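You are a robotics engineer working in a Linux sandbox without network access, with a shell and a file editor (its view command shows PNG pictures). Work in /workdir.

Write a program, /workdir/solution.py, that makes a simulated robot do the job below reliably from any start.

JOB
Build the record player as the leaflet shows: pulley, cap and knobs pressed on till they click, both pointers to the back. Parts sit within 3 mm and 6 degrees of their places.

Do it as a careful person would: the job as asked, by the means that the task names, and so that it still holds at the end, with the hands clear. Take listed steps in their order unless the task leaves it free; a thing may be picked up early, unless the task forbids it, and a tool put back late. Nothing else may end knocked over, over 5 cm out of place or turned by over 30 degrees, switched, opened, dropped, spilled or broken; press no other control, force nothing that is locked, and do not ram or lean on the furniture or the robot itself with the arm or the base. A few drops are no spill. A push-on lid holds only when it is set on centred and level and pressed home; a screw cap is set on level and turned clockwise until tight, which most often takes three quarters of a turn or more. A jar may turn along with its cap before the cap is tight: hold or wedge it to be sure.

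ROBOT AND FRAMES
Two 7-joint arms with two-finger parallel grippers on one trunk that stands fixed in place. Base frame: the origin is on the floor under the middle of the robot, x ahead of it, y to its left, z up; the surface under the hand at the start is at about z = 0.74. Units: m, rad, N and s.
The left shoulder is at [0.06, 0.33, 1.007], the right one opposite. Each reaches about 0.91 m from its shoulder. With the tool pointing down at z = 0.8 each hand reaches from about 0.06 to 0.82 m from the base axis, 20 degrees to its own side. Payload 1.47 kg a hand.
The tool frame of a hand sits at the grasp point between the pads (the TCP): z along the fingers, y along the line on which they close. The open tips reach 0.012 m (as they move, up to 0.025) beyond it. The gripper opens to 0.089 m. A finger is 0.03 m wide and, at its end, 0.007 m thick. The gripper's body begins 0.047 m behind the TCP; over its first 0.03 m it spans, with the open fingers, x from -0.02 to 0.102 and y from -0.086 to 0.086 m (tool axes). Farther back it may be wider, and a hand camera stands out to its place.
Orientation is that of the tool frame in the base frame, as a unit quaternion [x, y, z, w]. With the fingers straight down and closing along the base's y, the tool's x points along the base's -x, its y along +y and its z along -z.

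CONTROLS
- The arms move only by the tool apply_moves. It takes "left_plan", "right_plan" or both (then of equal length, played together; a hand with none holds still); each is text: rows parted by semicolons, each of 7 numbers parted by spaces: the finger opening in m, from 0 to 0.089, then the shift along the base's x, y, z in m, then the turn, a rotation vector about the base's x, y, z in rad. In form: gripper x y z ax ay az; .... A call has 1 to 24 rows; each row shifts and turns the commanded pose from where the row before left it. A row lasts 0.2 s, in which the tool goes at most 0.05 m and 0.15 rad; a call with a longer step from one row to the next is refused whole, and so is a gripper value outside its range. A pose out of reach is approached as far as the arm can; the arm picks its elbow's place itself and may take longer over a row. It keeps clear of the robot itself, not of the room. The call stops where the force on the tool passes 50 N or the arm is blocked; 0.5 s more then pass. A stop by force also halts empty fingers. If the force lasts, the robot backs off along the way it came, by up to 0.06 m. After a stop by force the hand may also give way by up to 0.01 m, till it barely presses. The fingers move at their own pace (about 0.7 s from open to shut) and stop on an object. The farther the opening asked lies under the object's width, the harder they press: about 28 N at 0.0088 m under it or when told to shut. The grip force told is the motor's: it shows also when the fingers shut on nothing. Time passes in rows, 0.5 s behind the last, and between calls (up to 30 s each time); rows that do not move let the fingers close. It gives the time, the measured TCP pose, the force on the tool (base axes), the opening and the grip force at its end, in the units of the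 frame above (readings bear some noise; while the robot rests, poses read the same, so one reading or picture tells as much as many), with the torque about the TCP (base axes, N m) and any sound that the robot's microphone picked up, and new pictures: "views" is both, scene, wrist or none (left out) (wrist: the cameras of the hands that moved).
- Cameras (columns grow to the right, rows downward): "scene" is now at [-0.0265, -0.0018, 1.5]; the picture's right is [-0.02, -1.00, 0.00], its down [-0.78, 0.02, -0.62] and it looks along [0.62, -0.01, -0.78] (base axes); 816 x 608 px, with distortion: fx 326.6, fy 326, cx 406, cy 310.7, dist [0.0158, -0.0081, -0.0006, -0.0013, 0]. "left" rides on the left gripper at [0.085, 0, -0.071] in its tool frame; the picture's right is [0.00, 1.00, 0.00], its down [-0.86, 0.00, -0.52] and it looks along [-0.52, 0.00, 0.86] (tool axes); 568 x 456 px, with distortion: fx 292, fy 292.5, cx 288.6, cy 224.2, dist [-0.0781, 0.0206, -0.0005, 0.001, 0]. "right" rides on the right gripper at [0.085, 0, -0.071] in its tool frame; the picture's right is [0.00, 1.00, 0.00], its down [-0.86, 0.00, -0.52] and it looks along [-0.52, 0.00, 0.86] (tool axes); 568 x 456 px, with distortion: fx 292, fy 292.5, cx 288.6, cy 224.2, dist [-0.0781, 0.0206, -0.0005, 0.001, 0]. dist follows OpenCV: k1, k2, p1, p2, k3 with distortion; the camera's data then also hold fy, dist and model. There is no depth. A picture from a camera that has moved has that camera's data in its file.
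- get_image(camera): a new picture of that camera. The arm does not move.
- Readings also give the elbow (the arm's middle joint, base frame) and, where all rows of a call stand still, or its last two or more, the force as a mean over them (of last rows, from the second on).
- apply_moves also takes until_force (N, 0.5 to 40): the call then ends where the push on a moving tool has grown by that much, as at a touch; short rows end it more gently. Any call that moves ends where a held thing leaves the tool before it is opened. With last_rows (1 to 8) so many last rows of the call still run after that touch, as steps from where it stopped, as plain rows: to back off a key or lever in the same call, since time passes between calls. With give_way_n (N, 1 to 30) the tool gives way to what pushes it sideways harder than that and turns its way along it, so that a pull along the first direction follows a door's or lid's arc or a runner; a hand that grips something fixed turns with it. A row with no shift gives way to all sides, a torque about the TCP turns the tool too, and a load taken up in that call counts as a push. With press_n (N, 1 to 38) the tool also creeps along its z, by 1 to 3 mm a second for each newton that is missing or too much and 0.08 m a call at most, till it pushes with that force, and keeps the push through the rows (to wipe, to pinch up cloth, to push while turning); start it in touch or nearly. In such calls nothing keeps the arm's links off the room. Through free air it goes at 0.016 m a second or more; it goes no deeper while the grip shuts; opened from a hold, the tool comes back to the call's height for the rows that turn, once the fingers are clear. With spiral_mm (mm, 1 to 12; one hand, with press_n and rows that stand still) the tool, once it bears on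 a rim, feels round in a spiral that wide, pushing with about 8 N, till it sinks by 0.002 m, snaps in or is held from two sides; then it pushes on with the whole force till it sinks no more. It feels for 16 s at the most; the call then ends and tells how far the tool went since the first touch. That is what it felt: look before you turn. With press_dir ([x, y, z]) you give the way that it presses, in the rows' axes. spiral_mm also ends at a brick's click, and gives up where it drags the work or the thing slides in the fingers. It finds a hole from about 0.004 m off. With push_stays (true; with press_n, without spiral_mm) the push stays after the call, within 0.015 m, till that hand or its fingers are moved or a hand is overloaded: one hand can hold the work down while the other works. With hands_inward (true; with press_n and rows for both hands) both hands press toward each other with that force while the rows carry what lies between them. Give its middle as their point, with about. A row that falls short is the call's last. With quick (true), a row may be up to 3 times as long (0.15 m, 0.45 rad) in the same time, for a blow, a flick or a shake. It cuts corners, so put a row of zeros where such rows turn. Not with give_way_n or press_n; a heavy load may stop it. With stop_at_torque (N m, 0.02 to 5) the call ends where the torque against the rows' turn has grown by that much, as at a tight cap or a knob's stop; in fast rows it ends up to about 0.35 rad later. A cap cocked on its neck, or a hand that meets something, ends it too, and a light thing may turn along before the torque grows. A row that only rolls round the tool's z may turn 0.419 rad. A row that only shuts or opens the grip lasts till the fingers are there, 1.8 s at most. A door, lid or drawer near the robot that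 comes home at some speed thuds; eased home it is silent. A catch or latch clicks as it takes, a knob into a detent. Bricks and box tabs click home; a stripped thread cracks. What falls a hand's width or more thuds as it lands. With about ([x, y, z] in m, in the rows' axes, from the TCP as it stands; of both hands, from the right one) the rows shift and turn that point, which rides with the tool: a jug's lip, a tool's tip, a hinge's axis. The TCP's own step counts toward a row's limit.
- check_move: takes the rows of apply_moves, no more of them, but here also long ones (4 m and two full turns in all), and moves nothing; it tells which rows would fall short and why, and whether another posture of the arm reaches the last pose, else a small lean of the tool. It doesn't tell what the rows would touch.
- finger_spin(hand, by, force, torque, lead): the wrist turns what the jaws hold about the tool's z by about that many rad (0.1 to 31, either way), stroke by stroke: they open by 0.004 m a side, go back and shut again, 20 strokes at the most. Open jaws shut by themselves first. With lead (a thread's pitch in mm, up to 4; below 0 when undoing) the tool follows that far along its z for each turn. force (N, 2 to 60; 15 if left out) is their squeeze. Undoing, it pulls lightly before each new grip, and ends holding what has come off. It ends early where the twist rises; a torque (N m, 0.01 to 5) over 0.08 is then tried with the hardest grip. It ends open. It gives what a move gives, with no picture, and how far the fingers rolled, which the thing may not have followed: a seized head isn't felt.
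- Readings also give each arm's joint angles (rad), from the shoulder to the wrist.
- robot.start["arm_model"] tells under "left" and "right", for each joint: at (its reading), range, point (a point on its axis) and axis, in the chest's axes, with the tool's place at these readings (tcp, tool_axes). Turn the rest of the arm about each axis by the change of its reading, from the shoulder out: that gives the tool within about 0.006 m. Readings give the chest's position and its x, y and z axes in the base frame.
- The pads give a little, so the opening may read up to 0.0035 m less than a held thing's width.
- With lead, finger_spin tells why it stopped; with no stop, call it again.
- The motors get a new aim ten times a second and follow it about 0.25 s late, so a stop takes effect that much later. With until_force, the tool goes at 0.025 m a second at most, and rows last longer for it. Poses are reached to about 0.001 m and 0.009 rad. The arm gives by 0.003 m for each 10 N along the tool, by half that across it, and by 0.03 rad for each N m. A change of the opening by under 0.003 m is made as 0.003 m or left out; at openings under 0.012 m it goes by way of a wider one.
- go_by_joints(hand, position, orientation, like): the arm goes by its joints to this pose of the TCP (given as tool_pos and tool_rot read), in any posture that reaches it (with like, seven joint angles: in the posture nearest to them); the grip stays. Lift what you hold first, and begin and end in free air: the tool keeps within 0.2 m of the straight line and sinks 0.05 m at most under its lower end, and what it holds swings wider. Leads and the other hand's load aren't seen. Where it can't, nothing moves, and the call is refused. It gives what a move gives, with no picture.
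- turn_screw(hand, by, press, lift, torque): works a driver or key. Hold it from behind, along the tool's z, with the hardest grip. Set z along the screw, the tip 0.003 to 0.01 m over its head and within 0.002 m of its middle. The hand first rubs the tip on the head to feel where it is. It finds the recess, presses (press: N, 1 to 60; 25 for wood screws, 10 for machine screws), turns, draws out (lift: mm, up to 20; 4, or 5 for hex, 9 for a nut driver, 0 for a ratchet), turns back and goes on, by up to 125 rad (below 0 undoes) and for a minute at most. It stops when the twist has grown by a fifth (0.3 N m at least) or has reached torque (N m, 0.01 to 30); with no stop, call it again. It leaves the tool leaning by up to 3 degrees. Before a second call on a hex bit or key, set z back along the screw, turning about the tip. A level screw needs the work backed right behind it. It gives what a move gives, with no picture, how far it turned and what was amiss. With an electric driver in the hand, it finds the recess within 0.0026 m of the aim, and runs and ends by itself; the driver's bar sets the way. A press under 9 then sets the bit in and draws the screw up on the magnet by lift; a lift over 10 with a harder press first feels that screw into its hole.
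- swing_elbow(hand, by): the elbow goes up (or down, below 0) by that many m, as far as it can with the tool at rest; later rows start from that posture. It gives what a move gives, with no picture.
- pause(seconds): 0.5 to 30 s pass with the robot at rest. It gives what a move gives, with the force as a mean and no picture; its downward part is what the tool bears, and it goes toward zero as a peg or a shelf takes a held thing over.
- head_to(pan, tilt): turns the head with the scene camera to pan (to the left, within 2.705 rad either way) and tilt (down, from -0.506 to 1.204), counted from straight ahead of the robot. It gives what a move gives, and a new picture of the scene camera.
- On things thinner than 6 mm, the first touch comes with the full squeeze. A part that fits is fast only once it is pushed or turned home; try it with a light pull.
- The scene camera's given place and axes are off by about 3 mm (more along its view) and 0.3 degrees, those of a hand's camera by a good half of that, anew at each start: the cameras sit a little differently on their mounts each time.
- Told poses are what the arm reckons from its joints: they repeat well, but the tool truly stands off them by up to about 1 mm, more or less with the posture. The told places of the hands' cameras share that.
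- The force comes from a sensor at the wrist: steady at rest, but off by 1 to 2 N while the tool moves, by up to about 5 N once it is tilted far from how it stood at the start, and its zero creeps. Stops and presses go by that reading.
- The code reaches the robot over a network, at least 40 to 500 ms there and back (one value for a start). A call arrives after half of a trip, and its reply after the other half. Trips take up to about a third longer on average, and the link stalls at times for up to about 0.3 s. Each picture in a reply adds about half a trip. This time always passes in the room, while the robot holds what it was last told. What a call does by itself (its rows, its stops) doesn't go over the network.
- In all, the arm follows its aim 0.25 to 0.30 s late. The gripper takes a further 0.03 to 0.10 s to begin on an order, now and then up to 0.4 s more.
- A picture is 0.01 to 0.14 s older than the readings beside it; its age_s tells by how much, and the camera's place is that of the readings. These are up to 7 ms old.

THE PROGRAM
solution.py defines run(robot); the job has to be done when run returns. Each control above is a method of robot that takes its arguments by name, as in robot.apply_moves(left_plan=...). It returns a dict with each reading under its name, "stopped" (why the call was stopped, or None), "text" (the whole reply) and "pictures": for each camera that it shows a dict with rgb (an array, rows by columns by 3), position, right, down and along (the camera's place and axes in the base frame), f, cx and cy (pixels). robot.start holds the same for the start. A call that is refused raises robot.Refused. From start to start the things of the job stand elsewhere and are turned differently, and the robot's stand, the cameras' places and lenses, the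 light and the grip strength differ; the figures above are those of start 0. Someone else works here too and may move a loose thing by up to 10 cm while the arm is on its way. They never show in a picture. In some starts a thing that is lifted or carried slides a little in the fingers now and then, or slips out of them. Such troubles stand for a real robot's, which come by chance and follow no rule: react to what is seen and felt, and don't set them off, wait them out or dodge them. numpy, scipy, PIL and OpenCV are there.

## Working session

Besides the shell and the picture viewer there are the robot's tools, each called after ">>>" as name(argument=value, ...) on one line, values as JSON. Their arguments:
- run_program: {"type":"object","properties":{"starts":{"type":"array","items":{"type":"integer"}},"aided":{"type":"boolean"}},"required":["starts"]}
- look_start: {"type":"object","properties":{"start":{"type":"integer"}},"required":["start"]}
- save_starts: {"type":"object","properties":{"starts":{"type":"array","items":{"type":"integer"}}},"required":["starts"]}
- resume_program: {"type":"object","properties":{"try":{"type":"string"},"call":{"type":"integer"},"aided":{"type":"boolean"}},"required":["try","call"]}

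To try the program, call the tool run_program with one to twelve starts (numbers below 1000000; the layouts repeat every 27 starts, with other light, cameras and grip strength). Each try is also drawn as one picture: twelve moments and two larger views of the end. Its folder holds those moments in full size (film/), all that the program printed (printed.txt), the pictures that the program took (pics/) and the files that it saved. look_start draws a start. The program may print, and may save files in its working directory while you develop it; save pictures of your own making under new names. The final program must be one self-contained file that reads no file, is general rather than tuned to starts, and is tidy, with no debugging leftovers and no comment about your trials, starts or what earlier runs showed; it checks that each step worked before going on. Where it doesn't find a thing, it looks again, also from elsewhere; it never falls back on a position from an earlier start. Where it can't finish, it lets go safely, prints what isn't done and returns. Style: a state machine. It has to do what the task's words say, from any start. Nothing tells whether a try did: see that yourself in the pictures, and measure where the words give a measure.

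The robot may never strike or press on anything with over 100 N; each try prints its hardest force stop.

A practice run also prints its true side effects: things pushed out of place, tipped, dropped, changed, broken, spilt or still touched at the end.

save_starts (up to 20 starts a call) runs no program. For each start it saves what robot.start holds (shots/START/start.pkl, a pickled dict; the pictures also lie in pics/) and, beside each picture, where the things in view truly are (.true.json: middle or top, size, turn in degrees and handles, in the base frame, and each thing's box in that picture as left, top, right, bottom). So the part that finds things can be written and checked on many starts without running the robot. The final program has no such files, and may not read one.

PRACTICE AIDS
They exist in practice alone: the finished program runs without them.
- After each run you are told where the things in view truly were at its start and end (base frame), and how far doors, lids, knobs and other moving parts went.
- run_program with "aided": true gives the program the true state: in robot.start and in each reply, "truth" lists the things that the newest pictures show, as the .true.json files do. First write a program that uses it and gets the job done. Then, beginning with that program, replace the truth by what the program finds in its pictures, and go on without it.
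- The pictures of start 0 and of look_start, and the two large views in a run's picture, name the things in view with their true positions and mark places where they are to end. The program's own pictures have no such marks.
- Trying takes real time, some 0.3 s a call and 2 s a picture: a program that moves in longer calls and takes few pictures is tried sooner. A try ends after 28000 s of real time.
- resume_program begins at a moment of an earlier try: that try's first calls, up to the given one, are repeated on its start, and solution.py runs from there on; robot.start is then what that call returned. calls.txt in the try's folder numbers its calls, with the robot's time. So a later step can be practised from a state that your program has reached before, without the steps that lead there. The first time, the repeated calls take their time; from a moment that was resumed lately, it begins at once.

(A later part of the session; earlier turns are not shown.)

```bash
cd /workdir && ls -la . src && wc -l src/*.py && cat src/a_geom.py src/b_shape.py
```

```text
.:
total 240
drwxr-xr-x  9 agent agent  4096 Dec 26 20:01 .
drwxr-xr-x 22 root  root   4096 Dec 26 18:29 ..
-rw-r--r--  1 agent agent 30518 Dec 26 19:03 armfit.pkl
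-rw-r--r--  1 agent agent  1048 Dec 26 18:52 crop.py
-rw-r--r--  1 agent agent  2557 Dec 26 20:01 dev_collect.py
-rw-r--r--  1 agent agent  6350 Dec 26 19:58 dv.py
-rw-r--r--  1 agent agent   390 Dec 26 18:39 e1.py
-rw-r--r--  1 agent agent  1376 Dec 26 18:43 e2.py
-rw-r--r--  1 agent agent   943 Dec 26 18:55 e3.py
-rw-r--r--  1 agent agent  1123 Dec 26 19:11 e4.py
-rw-r--r--  1 agent agent  1480 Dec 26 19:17 e5.py
-rw-r--r--  1 agent agent  1896 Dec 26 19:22 e6.py
-rw-r--r--  1 agent agent   422 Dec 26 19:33 e7.py
-rw-r--r--  1 agent agent   966 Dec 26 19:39 e8.py
-rw-r--r--  1 agent agent   767 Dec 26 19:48 e9.py
-rw-r--r--  1 agent agent  1893 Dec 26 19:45 fit3.py
-rw-r--r--  1 agent agent   904 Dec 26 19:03 fitarm.py
-rw-r--r--  1 agent agent  1907 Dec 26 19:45 fitarm2.py
-rw-r--r--  1 agent agent  2370 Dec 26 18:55 fitparts.py
-rw-r--r--  1 agent agent  2268 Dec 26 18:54 fitpl.py
-rw-r--r--  1 agent agent   370 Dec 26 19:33 fitplat.py
-rw-r--r--  1 agent agent  1620 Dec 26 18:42 kin.py
-rw-r--r--  1 agent agent  1588 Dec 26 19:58 lib.py
-rw-r--r--  1 agent agent   722 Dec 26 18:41 mont.py
drwxr-xr-x  2 agent agent  4096 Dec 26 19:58 old
drwxr-xr-x  2 agent agent  4096 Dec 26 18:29 pics
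-rw-r--r--  1 agent agent  1600 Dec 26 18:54 pl23.pkl
-rw-r--r--  1 agent agent   765 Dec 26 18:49 pm.py
drwxr-xr-x 17 agent agent  4096 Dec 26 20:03 runs
drwxr-xr-x 31 agent agent  4096 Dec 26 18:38 shots
-rw-r--r--  1 agent agent 44223 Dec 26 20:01 solution.py
drwxr-xr-x  2 agent agent  4096 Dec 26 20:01 src
drwxr-xr-x  3 agent agent  4096 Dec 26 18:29 start0
-rw-r--r--  1 agent agent   516 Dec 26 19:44 t1.py
-rw-r--r--  1 agent agent  1899 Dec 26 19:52 t2.py
-rw-r--r--  1 agent agent   631 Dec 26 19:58 t3.py
-rw-r--r--  1 agent agent   693 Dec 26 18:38 tab.py
drwxr-xr-x  2 agent agent  4096 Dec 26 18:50 v
-rw-r--r--  1 agent agent  1223 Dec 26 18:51 vt.py
-rw-r--r--  1 agent agent  2184 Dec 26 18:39 xlib.py
-rw-r--r--  1 agent agent  4809 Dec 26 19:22 xlib2.py

src:
total 56
drwxr-xr-x 2 agent agent  4096 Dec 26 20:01 .
drwxr-xr-x 9 agent agent  4096 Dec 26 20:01 ..
-rw-r--r-- 1 agent agent  3694 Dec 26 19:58 a_geom.py
-rw-r--r-- 1 agent agent  6679 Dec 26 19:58 b_shape.py
-rw-r--r-- 1 agent agent  6476 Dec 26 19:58 c_models.py
-rw-r--r-- 1 agent agent 11641 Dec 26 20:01 d_view.py
-rw-r--r-- 1 agent agent  2111 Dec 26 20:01 e_relief.py
-rw-r--r-- 1 agent agent  7938 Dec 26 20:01 f_hand.py
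-rw-r--r-- 1 agent agent  3127 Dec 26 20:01 k_cell.py
  123 src/a_geom.py
  132 src/b_shape.py
  124 src/c_models.py
  221 src/d_view.py
   47 src/e_relief.py
  167 src/f_hand.py
   63 src/k_cell.py
  877 total
"""Builds the record player of the leaflet, by sight and touch.

All places are kept in the frame of the deck: its origin is the middle of the plinth's top,
x points to the back and z up. Each hand learns where that frame lies, and how its camera is
mounted, from pictures of the plinth. Parts are found by fitting their known shapes to the
edges in the pictures. The state machine at the end of the file takes the leaflet's steps in
order and checks each of them.
"""
from functools import cached_property, lru_cache

import cv2
import numpy as np
from scipy.spatial.transform import Rotation

MM = 0.001
DEG = np.pi / 180
X, Y, Z = np.eye(3)


# ---------------------------------------------------------------- geometry

def length(v):
    return np.linalg.norm(v, axis=-1)


def unit(v):
    return v / np.maximum(length(v), 1e-12)[..., None]


def rot(vector):
    return Rotation.from_rotvec(vector).as_matrix()


def rotvec(matrix):
    return Rotation.from_matrix(matrix).as_rotvec()


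def yawed(angle):
    return rot(np.multiply.outer(angle, Z))


def heading(v):
    return np.arctan2(v[..., 1], v[..., 0])


def wrap(angle):
    return (angle + np.pi) % (2 * np.pi) - np.pi


def angle_between(a, b):
    return np.arccos(np.clip((unit(a) * unit(b)).sum(-1), -1, 1))


def combinations(*lists):
    """Every combination of the lists' values, as one flat array for each list."""
    return [grid.ravel() for grid in np.meshgrid(*lists, indexing="ij")]


def tool_turn(azimuth, pitch=0.0, roll=0.0):
    """Fingers down and camera side towards azimuth; pitch lifts that side, roll lifts one finger."""
    angles = np.stack(np.broadcast_arrays(azimuth, roll + np.pi, pitch), -1)
    return Rotation.from_euler("ZXY", angles).as_matrix()


def tool_angles(R):
    """Azimuth, pitch and roll of a tool orientation."""
    return (np.arctan2(R[..., 0, 1], -R[..., 1, 1]), np.arctan2(R[..., 2, 0], -R[..., 2, 2]),
            -np.arcsin(np.clip(R[..., 2, 1], -1, 1)))


class Pose:
    """A frame, or a batch of frames."""

    def __init__(self, R=np.eye(3), p=np.zeros(3)):
        R, p = np.asarray(R, float), np.asarray(p, float)
        batch = np.broadcast_shapes(R.shape[:-2], p.shape[:-1])
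        self.R, self.p = np.broadcast_to(R, batch + (3, 3)), np.broadcast_to(p, batch + (3,))

    def __matmul__(self, other):
        return Pose(self.R @ other.R, (self.R @ other.p[..., None])[..., 0] + self.p)

    def __call__(self, points):
        if np.ndim(points) == 1:
            return self.R @ points + self.p
        return points @ np.swapaxes(self.R, -1, -2) + self.p[..., None, :]

    def __getitem__(self, index):
        return Pose(self.R[index], self.p[index])

    def __len__(self):
        return len(self.p)

    @staticmethod
    def join(poses):
        return Pose(np.concatenate([pose.R.reshape(-1, 3, 3) for pose in poses]),
                    np.concatenate([pose.p.reshape(-1, 3) for pose in poses]))

    @property
    def inv(self):
        back = np.swapaxes(self.R, -1, -2)
        return Pose(back, -(back @ self.p[..., None])[..., 0])

    @property
    def axis(self):
        return self.R[..., 2]

    @property
    def yaw(self):
        return heading(self.R[..., 0])

    @property
    def tilt(self):
        return angle_between(self.axis, Z)

    def moved(self, shift, turn=None):
        return Pose(self.R if turn is None else rot(turn) @ self.R, self.p + shift)

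    def raised(self, height):
        return self.moved(np.multiply.outer(height, Z))

    def minus(self, other):
        """The shift and the turn that take the other pose to this one."""
        return np.concatenate([self.p - other.p, rotvec(self.R @ other.inv.R)], -1)


# ------------------------------------------------------------------ shapes

class Shape:
    """A rigid thing made of cones and blocks, with the edges that show in a picture.

    It is described in mm and kept in m; step is the spacing of the points on its edges.
    """

    def __init__(self, step=1.5):
        self.step = step
        self.points, self.tangents = np.zeros((0, 3)), np.zeros((0, 3))
        self.frames, self.origins = np.zeros((0, 3, 3)), np.zeros((0, 3))
        self.halves, self.tapers = np.zeros((0, 3)), np.zeros((0, 2))
        self.flanks = np.zeros((0, 2))

    def _edge(self, points, tangents):
        self.points = np.vstack([self.points, points * MM])
        self.tangents = np.vstack([self.tangents, np.broadcast_to(tangents, points.shape)])

    def _solid(self, frame, origin, half, radius=1e4, slope=0.0):
        self.frames = np.vstack([self.frames, [frame]])
        self.origins = np.vstack([self.origins, np.array(origin) * MM])
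        self.halves = np.vstack([self.halves, np.array(half) * MM])
        self.tapers = np.vstack([self.tapers, [radius * MM, slope]])

    def _stations(self, span, step):
        count = int(span / (step or self.step) + 0.63)
        return (np.arange(count) + 0.5) / max(count, 1)

    def ring(self, radius, z, at=(0, 0, 0), frame=np.eye(3), step=None):
        turn = 2 * np.pi * self._stations(2 * np.pi * radius, step)
        c, s, one = np.cos(turn), np.sin(turn), np.ones(len(turn))
        self._edge(np.c_[radius * c, radius * s, z * one] @ frame.T + at, np.c_[-s, c, 0 * one] @ frame.T)
        return self

    def line(self, *corners, step=None):
        corners = np.array(corners, float)
        for a, b in zip(corners, corners[1:]):
            self._edge(a + self._stations(length(b - a), step)[:, None] * (b - a), unit(b - a))
        return self

    def cone(self, z0, z1, r0, r1=None, at=(0, 0, 0), frame=np.eye(3), rims=(0, 1), step=None):
        r1 = r0 if r1 is None else r1
        for z, r in np.array([(z0, r0), (z1, r1)])[list(rims)]:
            self.ring(r, z, at, frame, step)
        along = (self._stations(z1 - z0, step) - 0.5) * (z1 - z0) * MM
        self.flanks = np.vstack([self.flanks, np.c_[np.full(len(along), len(self.origins)), along]])
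        widest = max(r0, r1)
        self._solid(frame, frame[:, 2] * (z0 + z1) / 2 + at, (widest, widest, (z1 - z0) / 2),
                    (r0 + r1) / 2, (r1 - r0) / (z1 - z0))
        return self

    def pin(self, z0, z1, radius, chamfer, at=(0, 0, 0)):
        self.cone(z0, z1 - chamfer, radius, at=at)
        return self.cone(z1 - chamfer, z1, radius, radius - chamfer, at=at, rims=(1,))

    def block(self, xs, ys, zs, drawn=True, step=None):
        low, high = np.sort([xs, ys, zs], axis=1).T
        middle, half = (low + high) / 2, (high - low) / 2
        self._solid(np.eye(3), middle, half)
        for k in range(3 if drawn else 0):
            for signs in ((1, 1, 1), (1, 1, -1), (1, -1, 1), (1, -1, -1)):
                end = middle + np.roll(signs, k) * half
                self.line(end, end - 2 * half[k] * np.eye(3)[k], step=step)
        return self

    def _local(self, points):
        return (points - self.origins[:, None]) @ self.frames

    def hides(self, points, eye):
        """Which points lie behind this shape as seen from eye, all in the shape's frame."""
        start = self._local(points)
        way = self._local(eye[None]) - start + 1e-12
        half = self.halves[:, None] - 0.2 * MM
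        a, b = (-half - start) / way, (half - start) / way
        enter, leave = np.maximum(np.minimum(a, b).max(2), 0), np.minimum(np.maximum(a, b).min(2), 1)
        r = self.tapers[:, :1] - 0.2 * MM + self.tapers[:, 1:] * start[..., 2]
        dr = self.tapers[:, 1:] * way[..., 2]
        qa = (way[..., :2] ** 2).sum(2) - dr ** 2
        qb = (way[..., :2] * start[..., :2]).sum(2) - r * dr
        qc = (start[..., :2] ** 2).sum(2) - r ** 2
        t = np.array([enter, leave, np.clip(-qb / (qa + 1e-15), enter, leave)])
        return ((enter < leave) & (((qa * t + 2 * qb) * t + qc).min(0) < 0)).any(0)

    def outline(self, eye):
        """Points and directions of the edges that show from eye, the cones' flanks among them."""
        index, z = self.flanks[:, 0].astype(int), self.flanks[:, 1]
        frames, (radius, slope) = self.frames[index], self.tapers[index].T
        seen = self._local(eye[None])[index, 0]
        spread = np.arccos(np.clip((radius + slope * seen[:, 2]) / (length(seen[:, :2]) + 1e-9), -1, 1))
        points, tangents = [self.points], [self.tangents]
        for turn in (heading(seen) + spread, heading(seen) - spread):
            c, s, r = np.cos(turn), np.sin(turn), radius + slope * z
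            points.append(np.einsum("sij,sj->si", frames, np.c_[r * c, r * s, z]) + self.origins[index])
            tangents.append(np.einsum("sij,sj->si", frames, np.c_[slope * c, slope * s, np.ones(len(z))]))
        points, tangents = np.vstack(points), np.vstack(tangents)
        shown = ~self.hides(points, eye)
        return points[shown], tangents[shown]

    def distance(self, points):
        """How far points, in the shape's frame, lie outside it."""
        local = self._local(points)
        over = np.abs(local) - self.halves[:, None]
        flank = length(local[..., :2]) - self.tapers[:, :1]
        side = np.maximum(length(np.maximum(over[..., :2], 0)), flank)
        outside = np.hypot(side, np.maximum(over[..., 2], 0))
        return np.where(outside > 0, outside, np.maximum(over.max(2), flank)).min(0)

    @lru_cache(maxsize=None)
    def skins(self, step):
        """For each solid, points all over its surface, at most step apart."""
        def span(half):
            return np.linspace(-half, half, int(np.ceil(2 * half / step)) + 1)

        skins = []
        for frame, origin, half, (radius, slope) in zip(self.frames, self.origins, self.halves, self.tapers):
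            if radius > 1:
                faces = [np.c_[*combinations(*[(-h, h) if i == k else span(h) for i, h in enumerate(half)])]
                         for k in range(3)]
            else:
                turn, z = combinations(span(np.pi * half[0]) / half[0], span(half[2]))
                ends = np.c_[*combinations(span(half[0]), span(half[1]), (-half[2], half[2]))]
                r = radius + slope * z
                faces = [np.c_[r * np.cos(turn), r * np.sin(turn), z],
                         ends[length(ends[:, :2]) < radius + slope * ends[:, 2]]]
            skins.append(np.unique(np.vstack(faces), axis=0) @ frame.T + origin)
        return skins

    def skin(self, step):
        return np.vstack(self.skins(step))
```

```bash
cd /workdir && cat src/c_models.py src/d_view.py
```

```text
# ------------------------------------------------- the things of the job

DECK_HEIGHT = 0.811
BOARD, TABLE = -60 * MM, -71 * MM
MOTOR, STUD, SPINDLE = (5, 93, 0), (-24, 84.7, 0), (5, 35, 0)
PILLAR, FORK, SPEED, VOLUME = (66, -100, 0), (-39, -100, 0), (-86, 116, 0), (-86, -52, 0)
PEG = (29, 0, 9)


def add_arm_stand(shape, y, base, top):
    """A pillar with its pin and the fork that goes with it; top is the pillar's shoulder."""
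    shape.cone(base, top, 11.9, at=(PILLAR[0], y, 0)).pin(top, top + 16.5, 4, 1.4, at=(PILLAR[0], y, 0))
    xs = (FORK[0] - 3, FORK[0] + 3)
    shape.block(xs, (y - 3, y + 3), (base, top + 10), step=3).block(xs, (y - 7.8, y + 7.8), (top + 10, top + 13))
    for side in (-1, 1):
        shape.block(xs, (y + side * 5.2, y + side * 7.8), (top + 13, top + 21.7))
    return shape


def deck_fittings():
    shape = Shape()
    shape.cone(0, 3.5, 5.9, at=MOTOR).pin(3.5, 15.8, 2, 0.8, at=MOTOR)
    shape.cone(1.8, 5.9, 4.7, at=STUD).pin(5.9, 21.9, 2.5, 0.9, at=STUD)
    shape.cone(0, 7.8, 8.8, at=SPINDLE).pin(7.8, 24.8, 5, 2, at=SPINDLE)
    for shaft in (SPEED, VOLUME):
        nut = yawed(np.arange(7) * 60 * DEG)[:, :, 0] * 7.1 + shaft
        shape.pin(2.9, 13.2, 2.9, 0.8, at=shaft).line(*(nut + 2.9 * Z))
    strap = np.array([(1, 1, 1), (1, -1, 1), (-1, -1, 1), (-1, 1, 1), (1, 1, 1)]) * (25.5, 5.6, 1.8)
    shape.line(*Pose(yawed(40 * DEG), (-39.2, 71.9, 0))(strap), step=2.5)
    return add_arm_stand(shape, PILLAR[1], 0, 24)


FITTINGS = deck_fittings()
BOARD_STAND = add_arm_stand(Shape(), -344, -60, -54)
BASES = Shape(4).block((-110, 110), (-140, 140), (-60, 0)).block((-200, 140), (-390, 390), (-71, -60))


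class Handle:
    """A place to grip a part, in mm: round about the line from start to end, or by its two ends."""

    def __init__(self, width, start, end, by_ends=False, roll=12 * DEG, cost=0.0):
        start, end = np.array(start) * MM, np.array(end) * MM
        self.width, self.by_ends, self.roll, self.cost = width * MM, by_ends, roll, cost
        self.middle, self.axis, self.half = (start + end) / 2, unit(end - start), length(end - start) / 2


class Kind:
    """A kind of part. Its frame has the origin in the mouth of its bore and z along the bore."""

    def __init__(self, name, shape, handles, colour, depth, clicks=False, two_sided=False, aimed=False):
        self.name, self.shape, self.handles, self.colour = name, shape, handles, colour
        self.depth, self.clicks, self.two_sided, self.aimed = depth * MM, clicks, two_sided, aimed
        self.skin = shape.skin(4 * MM if len(shape.points) > 400 else 2 * MM)
        self.height = self.skin[:, 2].max()
        self.middle = Z * self.height / 2


def round_handles(radius, band, height):
    return [Handle(2 * radius, band[0] * Z, band[1] * Z), Handle(height, 0 * Z, height * Z, by_ends=True, cost=3)]


def pickup_arm():
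    shape = Shape().pin(0, 25, 11, 1).block((8, 40), (-7, 7), (4.8, 8.8)).pin(8.8, 21.3, 2.5, 0.8, at=(PEG[0], 0, 0))
    shape.cone(-128, -10, 3.3, at=(0, 0, 17), frame=rot(Y * 90 * DEG), rims=(), step=6)
    shape.block((-159.6, -128), (-7.8, 7.8), (12.7, 21.7)).block((-151.8, -146.8), (-20, -7.8), (20.4, 21.9))
    return shape.block((-156, -140), (-5, 5), (7, 12.7), drawn=False)


def platter():
    shape = Shape(4).cone(0, 22, 85).cone(22, 23, 80.7, rims=(1,))
    return shape.cone(23, 37, 19, step=2).cone(37, 38, 19, 18, rims=(1,), step=2)


PULLEY = Kind("pulley", Shape(1).cone(0, 12, 6.5).cone(12, 15, 5).cone(15, 18, 3.8).ring(2.3, 0),
              round_handles(6.5, (0, 12), 18), "brass", depth=12, clicks=True)
WHEEL = Kind("idler wheel", Shape(2).cone(0, 9, 21).ring(15.9, 0).ring(15.9, 9).ring(3.3, 0).ring(3.3, 9),
             round_handles(21, (0, 9), 9), "grey", depth=16, two_sided=True)
CAP = Kind("cap", Shape(1).pin(0, 9.5, 6.9, 0.8).ring(2.8, 0),
           round_handles(7, (0, 8.7), 9.5), "cream", depth=6.7, clicks=True)
PLATTER = Kind("platter", platter(), [Handle(38, 23 * Z, 37 * Z)], "cream", depth=17)
ARM = Kind("pickup arm", pickup_arm(),
           [Handle(22, 0 * Z, 24 * Z), Handle(7, (-44, 0, 17), (-20, 0, 17), roll=60 * DEG, cost=3)],
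           "cream", depth=16.5, aimed=True)
WEIGHT = Kind("counterweight", Shape().cone(0, 15, 10.9).ring(3.3, 0).ring(3.3, 15),
              round_handles(11, (0, 15), 15), "grey", depth=12.3, two_sided=True)
KNOB = Kind("knob", Shape().cone(0, 17, 10.8, rims=(1,)).cone(17, 18, 10.8, 9.8, rims=(1,))
            .ring(13.8, 0).ring(13.8, 2).ring(3.3, 0),
            round_handles(11, (0, 17), 18), "cream", depth=10.2, clicks=True, aimed=True)

# The leaflet's steps: what goes on, and where its origin ends up.
STEPS = [(kind, name, Pose(p=(np.array(place) + Z * z) * MM)) for kind, name, place, z in (
    (PULLEY, "pulley", MOTOR, 3.8), (WHEEL, "idler wheel", STUD, 6), (CAP, "cap", STUD, 15.2),
    (PLATTER, "platter", SPINDLE, 8), (ARM, "pickup arm", PILLAR, 24),
    (WEIGHT, "counterweight", np.add(PILLAR, PEG), 24),
    (KNOB, "speed knob", SPEED, 3), (KNOB, "volume knob", VOLUME, 3))]


# -------------------------------------------------------------- the gripper

OPEN = 0.089
PAD_HALF, PAD_LENGTH = 15 * MM, 38 * MM
CAMERA = Pose(np.array([[0, 1, 0], [-0.8565, 0, -0.5162], [-0.5162, 0, 0.8565]]).T, (0.085, 0, -0.071))


def tip_reach(width):
    """How far the finger tips stand out beyond the tool's origin; they swing forward as they shut."""
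    return np.sqrt(0.0547 ** 2 - (0.035 - (OPEN - width) / 2) ** 2) - 0.0293


@lru_cache(maxsize=None)
def gripper(opening, width):
    """The pads and the rest of a hand, open by so much and as long as it gets when it shuts to width."""
    inner, tip = opening / 2 / MM, tip_reach(width) / MM
    pads, body = Shape(), Shape()
    for side in (-1, 1):
        pads.block((-15, 15), (side * inner, side * (inner + 7)), (tip - 11, tip), drawn=False)
        pads.block((-15, 15), (side * inner, side * (inner + 12.5)), (tip - 40, tip - 11), drawn=False)
        body.block((-12, 12), (side * (inner + 3), side * (inner + 26)), (tip - 52, tip - 30), drawn=False)
        body.block((-16, 16), (side * (0.6 * inner + 8), side * (0.65 * inner + 58)), (-80, tip - 52), drawn=False)
    body.block((-20, 27), (-52, 52), (-77, -47), drawn=False).block((-38, 38), (-52, 52), (-150, -77), drawn=False)
    body.block((-55, -28), (-18, 18), (-120, -80), drawn=False).block((38, 110), (-25, 25), (-150, -67), drawn=False)
    return pads, body.cone(-290, -150, 46, rims=())


# ------------------------------------------------------------------- sight

def sample(image, pixels):
    """The image's values at pixels of any batch shape."""
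    flat = np.asarray(pixels, np.float32).reshape(len(pixels), -1, 2)
    values = cv2.remap(image, flat, None, cv2.INTER_LINEAR, borderMode=cv2.BORDER_REPLICATE)
    return values.reshape(np.shape(pixels)[:-1] + image.shape[2:])


def edge_strength(contrast):
    """From 0 for no edge to 1 for a clear one."""
    return contrast ** 2 / (contrast ** 2 + 0.05 ** 2)


class View:
    """A picture with the place of its camera."""

    def __init__(self, picture, hand=None):
        self.rgb, self.lens = picture["rgb"], np.array(picture["dist"])
        self.focal, self.centre = np.array([picture["f"], picture["fy"]]), np.array([picture["cx"], picture["cy"]])
        axes = np.array([picture["right"], picture["down"], picture["along"]]).T
        self.camera = self.told = Pose(rot(rotvec(axes)), picture["position"])
        if hand:
            self.hand, self.tool, self.width = hand, hand.told, hand.width
            self.place()

    def place(self):
        """Put the camera where the hand's calibration has it."""
        shift, turn = self.hand.mount.reshape(2, 3) @ self.tool.R.T
        self.camera = self.hand.deck.inv @ self.told.moved(shift, turn)

    def project(self, points, camera=None):
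        camera = self.camera if camera is None else camera
        local = (points - camera.p) @ camera.R
        flat = local[..., :2] / np.maximum(local[..., 2:], MM)
        x, y = flat[..., 0], flat[..., 1]
        k1, k2, p1, p2, k3 = self.lens
        r2 = np.minimum(x * x + y * y, 3)
        scale = 1 + r2 * (k1 + r2 * (k2 + r2 * k3))
        bent = np.stack([x * scale + 2 * p1 * x * y + p2 * (r2 + 2 * x * x),
                         y * scale + 2 * p2 * x * y + p1 * (r2 + 2 * y * y)], -1)
        return np.clip(bent * self.focal + self.centre, -1e4, 1e4)

    def project_edges(self, points, tangents):
        """Pixels of edge points and the edges' normals in the picture."""
        pixels = self.project(points)
        along = unit(self.project(points + 0.1 * MM * tangents) - pixels)
        return pixels, along[..., ::-1] * (1, -1)

    @cached_property
    def clear(self):
        """Where the picture is not covered by the hand itself."""
        mask = np.ones(self.rgb.shape[:2], np.uint8)
        width = round(self.width, 3)
        pads, body = gripper(width, width)
        camera = self.tool.inv @ self.hand.deck @ self.camera
        for solid in pads.skins(1.0) + body.skins(1.0)[:5]:
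            cv2.fillConvexPoly(mask, cv2.convexHull(self.project(solid, camera).round().astype(np.int32)), 0)
        return cv2.erode(mask, np.ones((5, 5), np.uint8), borderValue=0)

    def shows(self, points, pixels=None):
        """Which points are in the picture and hidden by neither hand nor plinth."""
        pixels = self.project(points) if pixels is None else pixels
        shown = (sample(self.clear, pixels) > 0) & (points[:, 2] > TABLE - MM)
        if shown.any():
            shown[shown] = ~BASES.hides(points[shown] + MM * Z, self.camera.p)
        return shown

    @cached_property
    def gradient(self):
        """The colours' gradients along columns and along rows, relative to the local brightness."""
        image = cv2.GaussianBlur(self.rgb.astype(np.float32), (0, 0), 0.5)
        level = 32 * (cv2.GaussianBlur(image.mean(2), (0, 0), 2.5)[..., None] + 50)
        return cv2.Scharr(image, -1, 1, 0) / level, cv2.Scharr(image, -1, 0, 1) / level

    @cached_property
    def edge_maps(self):
        """For eight directions of the normal, how clear an edge lies at or beside each pixel, up to 255."""
        gx, gy = self.gradient
        xx, xy, yy = (gx * gx).sum(2), (gx * gy).sum(2), (gy * gy).sum(2)
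        maps = []
        for c, s in yawed(np.arange(8) * np.pi / 8)[:, :2, 0].astype(np.float32):
            across = np.abs(c * c * xx + 2 * c * s * xy + s * s * yy)
            strength = edge_strength(np.maximum(np.sqrt(across) - 1.5 * np.sqrt(np.abs(xx + yy - across)), 0))
            maps.append(cv2.blur(cv2.dilate(strength * self.clear, np.ones((2, 2))), (2, 2), anchor=(0, 0)))
        return (np.array(maps) * 255).astype(np.uint8)

    def vote(self, points, tangents, shifts):
        """For each set of edge points and each shift of it, the summed edges under it; and its points in view."""
        pixels, normals = self.project_edges(points, tangents)
        middle = points.reshape(-1, 3).mean(0)
        jumps = (self.project(middle + shifts) - self.project(middle)).round().astype(np.int32)
        _, rows, columns = self.edge_maps.shape
        shown = sample(self.clear, pixels) > 0
        pixels = pixels.round().astype(np.int32)
        layers = (heading(normals) * 8 / np.pi).round().astype(np.int32) % 8
        index = (layers * rows + pixels[..., 1]) * columns + pixels[..., 0]
        found = self.edge_maps.take(index[..., None] + (jumps[:, 1] * columns + jumps[:, 0]), mode="clip")
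        return (found * shown[..., None]).sum(-2, dtype=np.int32) / 255, shown.sum(-1)

    def match(self, pixels, normals, blur):
        """For each pixel, how far along its normal the best edge lies, and how good it is."""
        steps = np.arange(-2.5 * blur - 1, 2.5 * blur + 1.01, 0.5)
        gx, gy = (sample(g, pixels[:, None] + steps[:, None] * normals[:, None]) for g in self.gradient)
        nx, ny = normals.T[:, :, None, None]
        across, along = length(gx * nx + gy * ny), length(gx * ny - gy * nx)
        peaks = (across[:, 1:-1] >= across[:, :-2]) & (across[:, 1:-1] > across[:, 2:])
        worth = peaks * (edge_strength(np.maximum(across - 1.5 * along, 0)) * np.exp(-steps ** 2 / 2 / blur ** 2))[:, 1:-1]
        rows, best = np.arange(len(pixels)), worth.argmax(1)
        before, peak, after = (across[rows, best + k] for k in range(3))
        fraction = np.clip((before - after) / (before - 2 * peak + after - 1e-9) / 2, -0.5, 0.5)
        return steps[best + 1] + fraction / 2, worth[rows, best]

    def equations(self, shape, pose, blur):
        """Normal equations for the shift and turn that bring a shape onto the picture's edges.

        The last two values are the summed worth of its matches and the number of points tried.
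        """
        points, tangents = shape.outline(pose.inv(self.camera.p))
        points = pose(points)
        pixels, normals = self.project_edges(points, tangents @ pose.R.T)
        shown = self.shows(points, pixels)
        if shown.sum() < 8:
            return np.zeros((6, 6)), np.zeros(6), 0.0, 0
        points, pixels, normals = points[shown], pixels[shown], normals[shown]
        offsets, worth = self.match(pixels, normals, blur)
        by_shift = ((self.project(points + 1e-6 * np.eye(3)[:, None]) - pixels) * normals).sum(2).T / 1e-6
        jacobian = np.hstack([by_shift, np.cross(points - pose.p, by_shift)])
        weighted = jacobian.T * worth
        return weighted @ jacobian, weighted @ offsets, worth.sum(), len(points)


def solve(terms, basis, doubt, current, slack):
    """One least-squares step for unknowns that move a shape in several views.

    terms are the views' equations, basis tells for each view what the unknowns do to the shape,
    doubt is how far they may stray and current how far they have. Each view also has a small
    shift of its own, since the arm's readings err a little with its posture; slack is updated.
    """
    size = len(doubt)
    doubt = np.r_[doubt, np.full(slack.size, 0.3 * MM)]
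    H, g = np.diag(doubt ** -2.0), -np.r_[current, slack.ravel()] * doubt ** -2.0
    for k, (term, B) in enumerate(zip(terms, basis)):
        J = np.hstack([B, np.zeros((6, slack.size))])
        J[:3, size + 3 * k:size + 3 * k + 3] = np.eye(3)
        H, g = H + J.T @ term[0] @ J, g + J.T @ term[1]
    step = np.linalg.solve(H, g)
    slack += step[size:].reshape(-1, 3)
    return step[:size]


def fit(shape, start, views, blurs=(3, 2, 1.5, 1, 1), doubt=(5 * MM, 20 * DEG), basis=np.eye(6)):
    """Move a shape from start onto the views' edges.

    Gives its pose, the share of its edges that is matched and the number of points in view.
    """
    pose, strayed, slack = start, np.zeros(6), np.zeros((len(views), 3))
    doubt = np.repeat(doubt, 6 // len(doubt))
    for blur in blurs:
        terms = [view.equations(shape, pose.moved(shift), blur) for view, shift in zip(views, slack)]
        step = solve(terms, [basis] * len(views), doubt, strayed, slack)
        pose, strayed = pose.moved(*(basis @ step).reshape(2, 3)), strayed + step
    worth, count = sum(term[2] for term in terms), sum(term[3] for term in terms)
    return pose, worth / max(count, 1), count


def square(reach, step):
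    """Level shifts on a grid."""
    line = np.arange(-round(reach / step), round(reach / step) + 1) * step
    return np.c_[*combinations(line, line, [0.0])]


def align(hand, view):
    """Correct a rough guess of where the deck lies by a search in one picture."""
    points, tangents = FITTINGS.outline(view.camera.p)
    for reach, step, turn in ((24 * MM, 1.5 * MM, 1.5 * DEG), (4 * MM, 0.5 * MM, 0.5 * DEG)):
        turns, shifts = Pose(yawed(np.arange(-2, 3) * turn)), square(reach, step)
        votes, _ = view.vote(turns(points), turns(tangents), shifts)
        best_turn, best_shift = np.unravel_index(votes.argmax(), votes.shape)
        hand.deck = hand.deck @ turns[best_turn].moved(shifts[best_shift])
        view.place()


def calibrate(hand, views, blurs):
    """Find where the deck lies for this hand and how its camera is mounted; gives the match."""
    doubt = np.r_[8 * MM, 8 * MM, 1.5 * MM, 3 * DEG, np.repeat([2.5 * MM, 0.25 * DEG], 3)]
    start, slack = hand.deck, np.zeros((len(views), 3))
    for blur in blurs:
        terms, basis = [], []
        for view, shift in zip(views, slack):
            terms.append(view.equations(FITTINGS, Pose(p=shift), blur))
            axes = (hand.deck.inv @ view.tool).R
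            by_mount = np.block([[axes, np.cross(view.camera.p, axes.T).T], [0 * axes, axes]])
            basis.append(np.hstack([np.eye(6)[:, [0, 1, 2, 5]], -by_mount]))
        moved = hand.deck.minus(start)
        step = solve(terms, basis, doubt, np.r_[moved[:2], hand.deck.p[2] - DECK_HEIGHT, moved[5], hand.mount], slack)
        hand.deck, hand.mount = hand.deck @ Pose(yawed(step[3]), step[:3]), hand.mount + step[4:]
        for view in views:
            view.place()
    return sum(term[2] for term in terms) / max(sum(term[3] for term in terms), 1)


def find_deck(view):
    """The red deck's pose in the base frame from a picture of the scene camera, or None."""
    cell = 4 * MM
    x, y = np.meshgrid(np.arange(0.1, 1.1, cell), np.arange(-0.7, 0.7, cell), indexing="ij")
    red, green, blue = np.moveaxis(sample(view.rgb, view.project(np.dstack([x, y, 0 * x + DECK_HEIGHT]))) + 5.0, 2, 0)
    redness = np.log(red * blue ** 0.5 / green ** 1.5)
    redness = np.clip(redness - np.median(redness), 0, 0.8)
    around = np.dstack([*np.mgrid[-52:53, -52:53], np.zeros((105, 105))]) * cell
    best, deck = 0.15, None
    for yaw in np.arange(-45, 45, 3) * DEG:
        outside = (np.abs(around @ yawed(yaw)) - (0.107, 0.137, 1)).max(2)
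        inner, outer = (outside < 0) & (outside > -0.04), (outside >= 0) & (outside < 0.02)
        contrast = cv2.filter2D(redness, -1, inner / inner.sum() - outer / outer.sum())
        if contrast.max() > best:
            best, at = contrast.max(), contrast.argmax()
            deck = Pose(yawed(yaw), (x.flat[at], y.flat[at], DECK_HEIGHT))
    return deck
```

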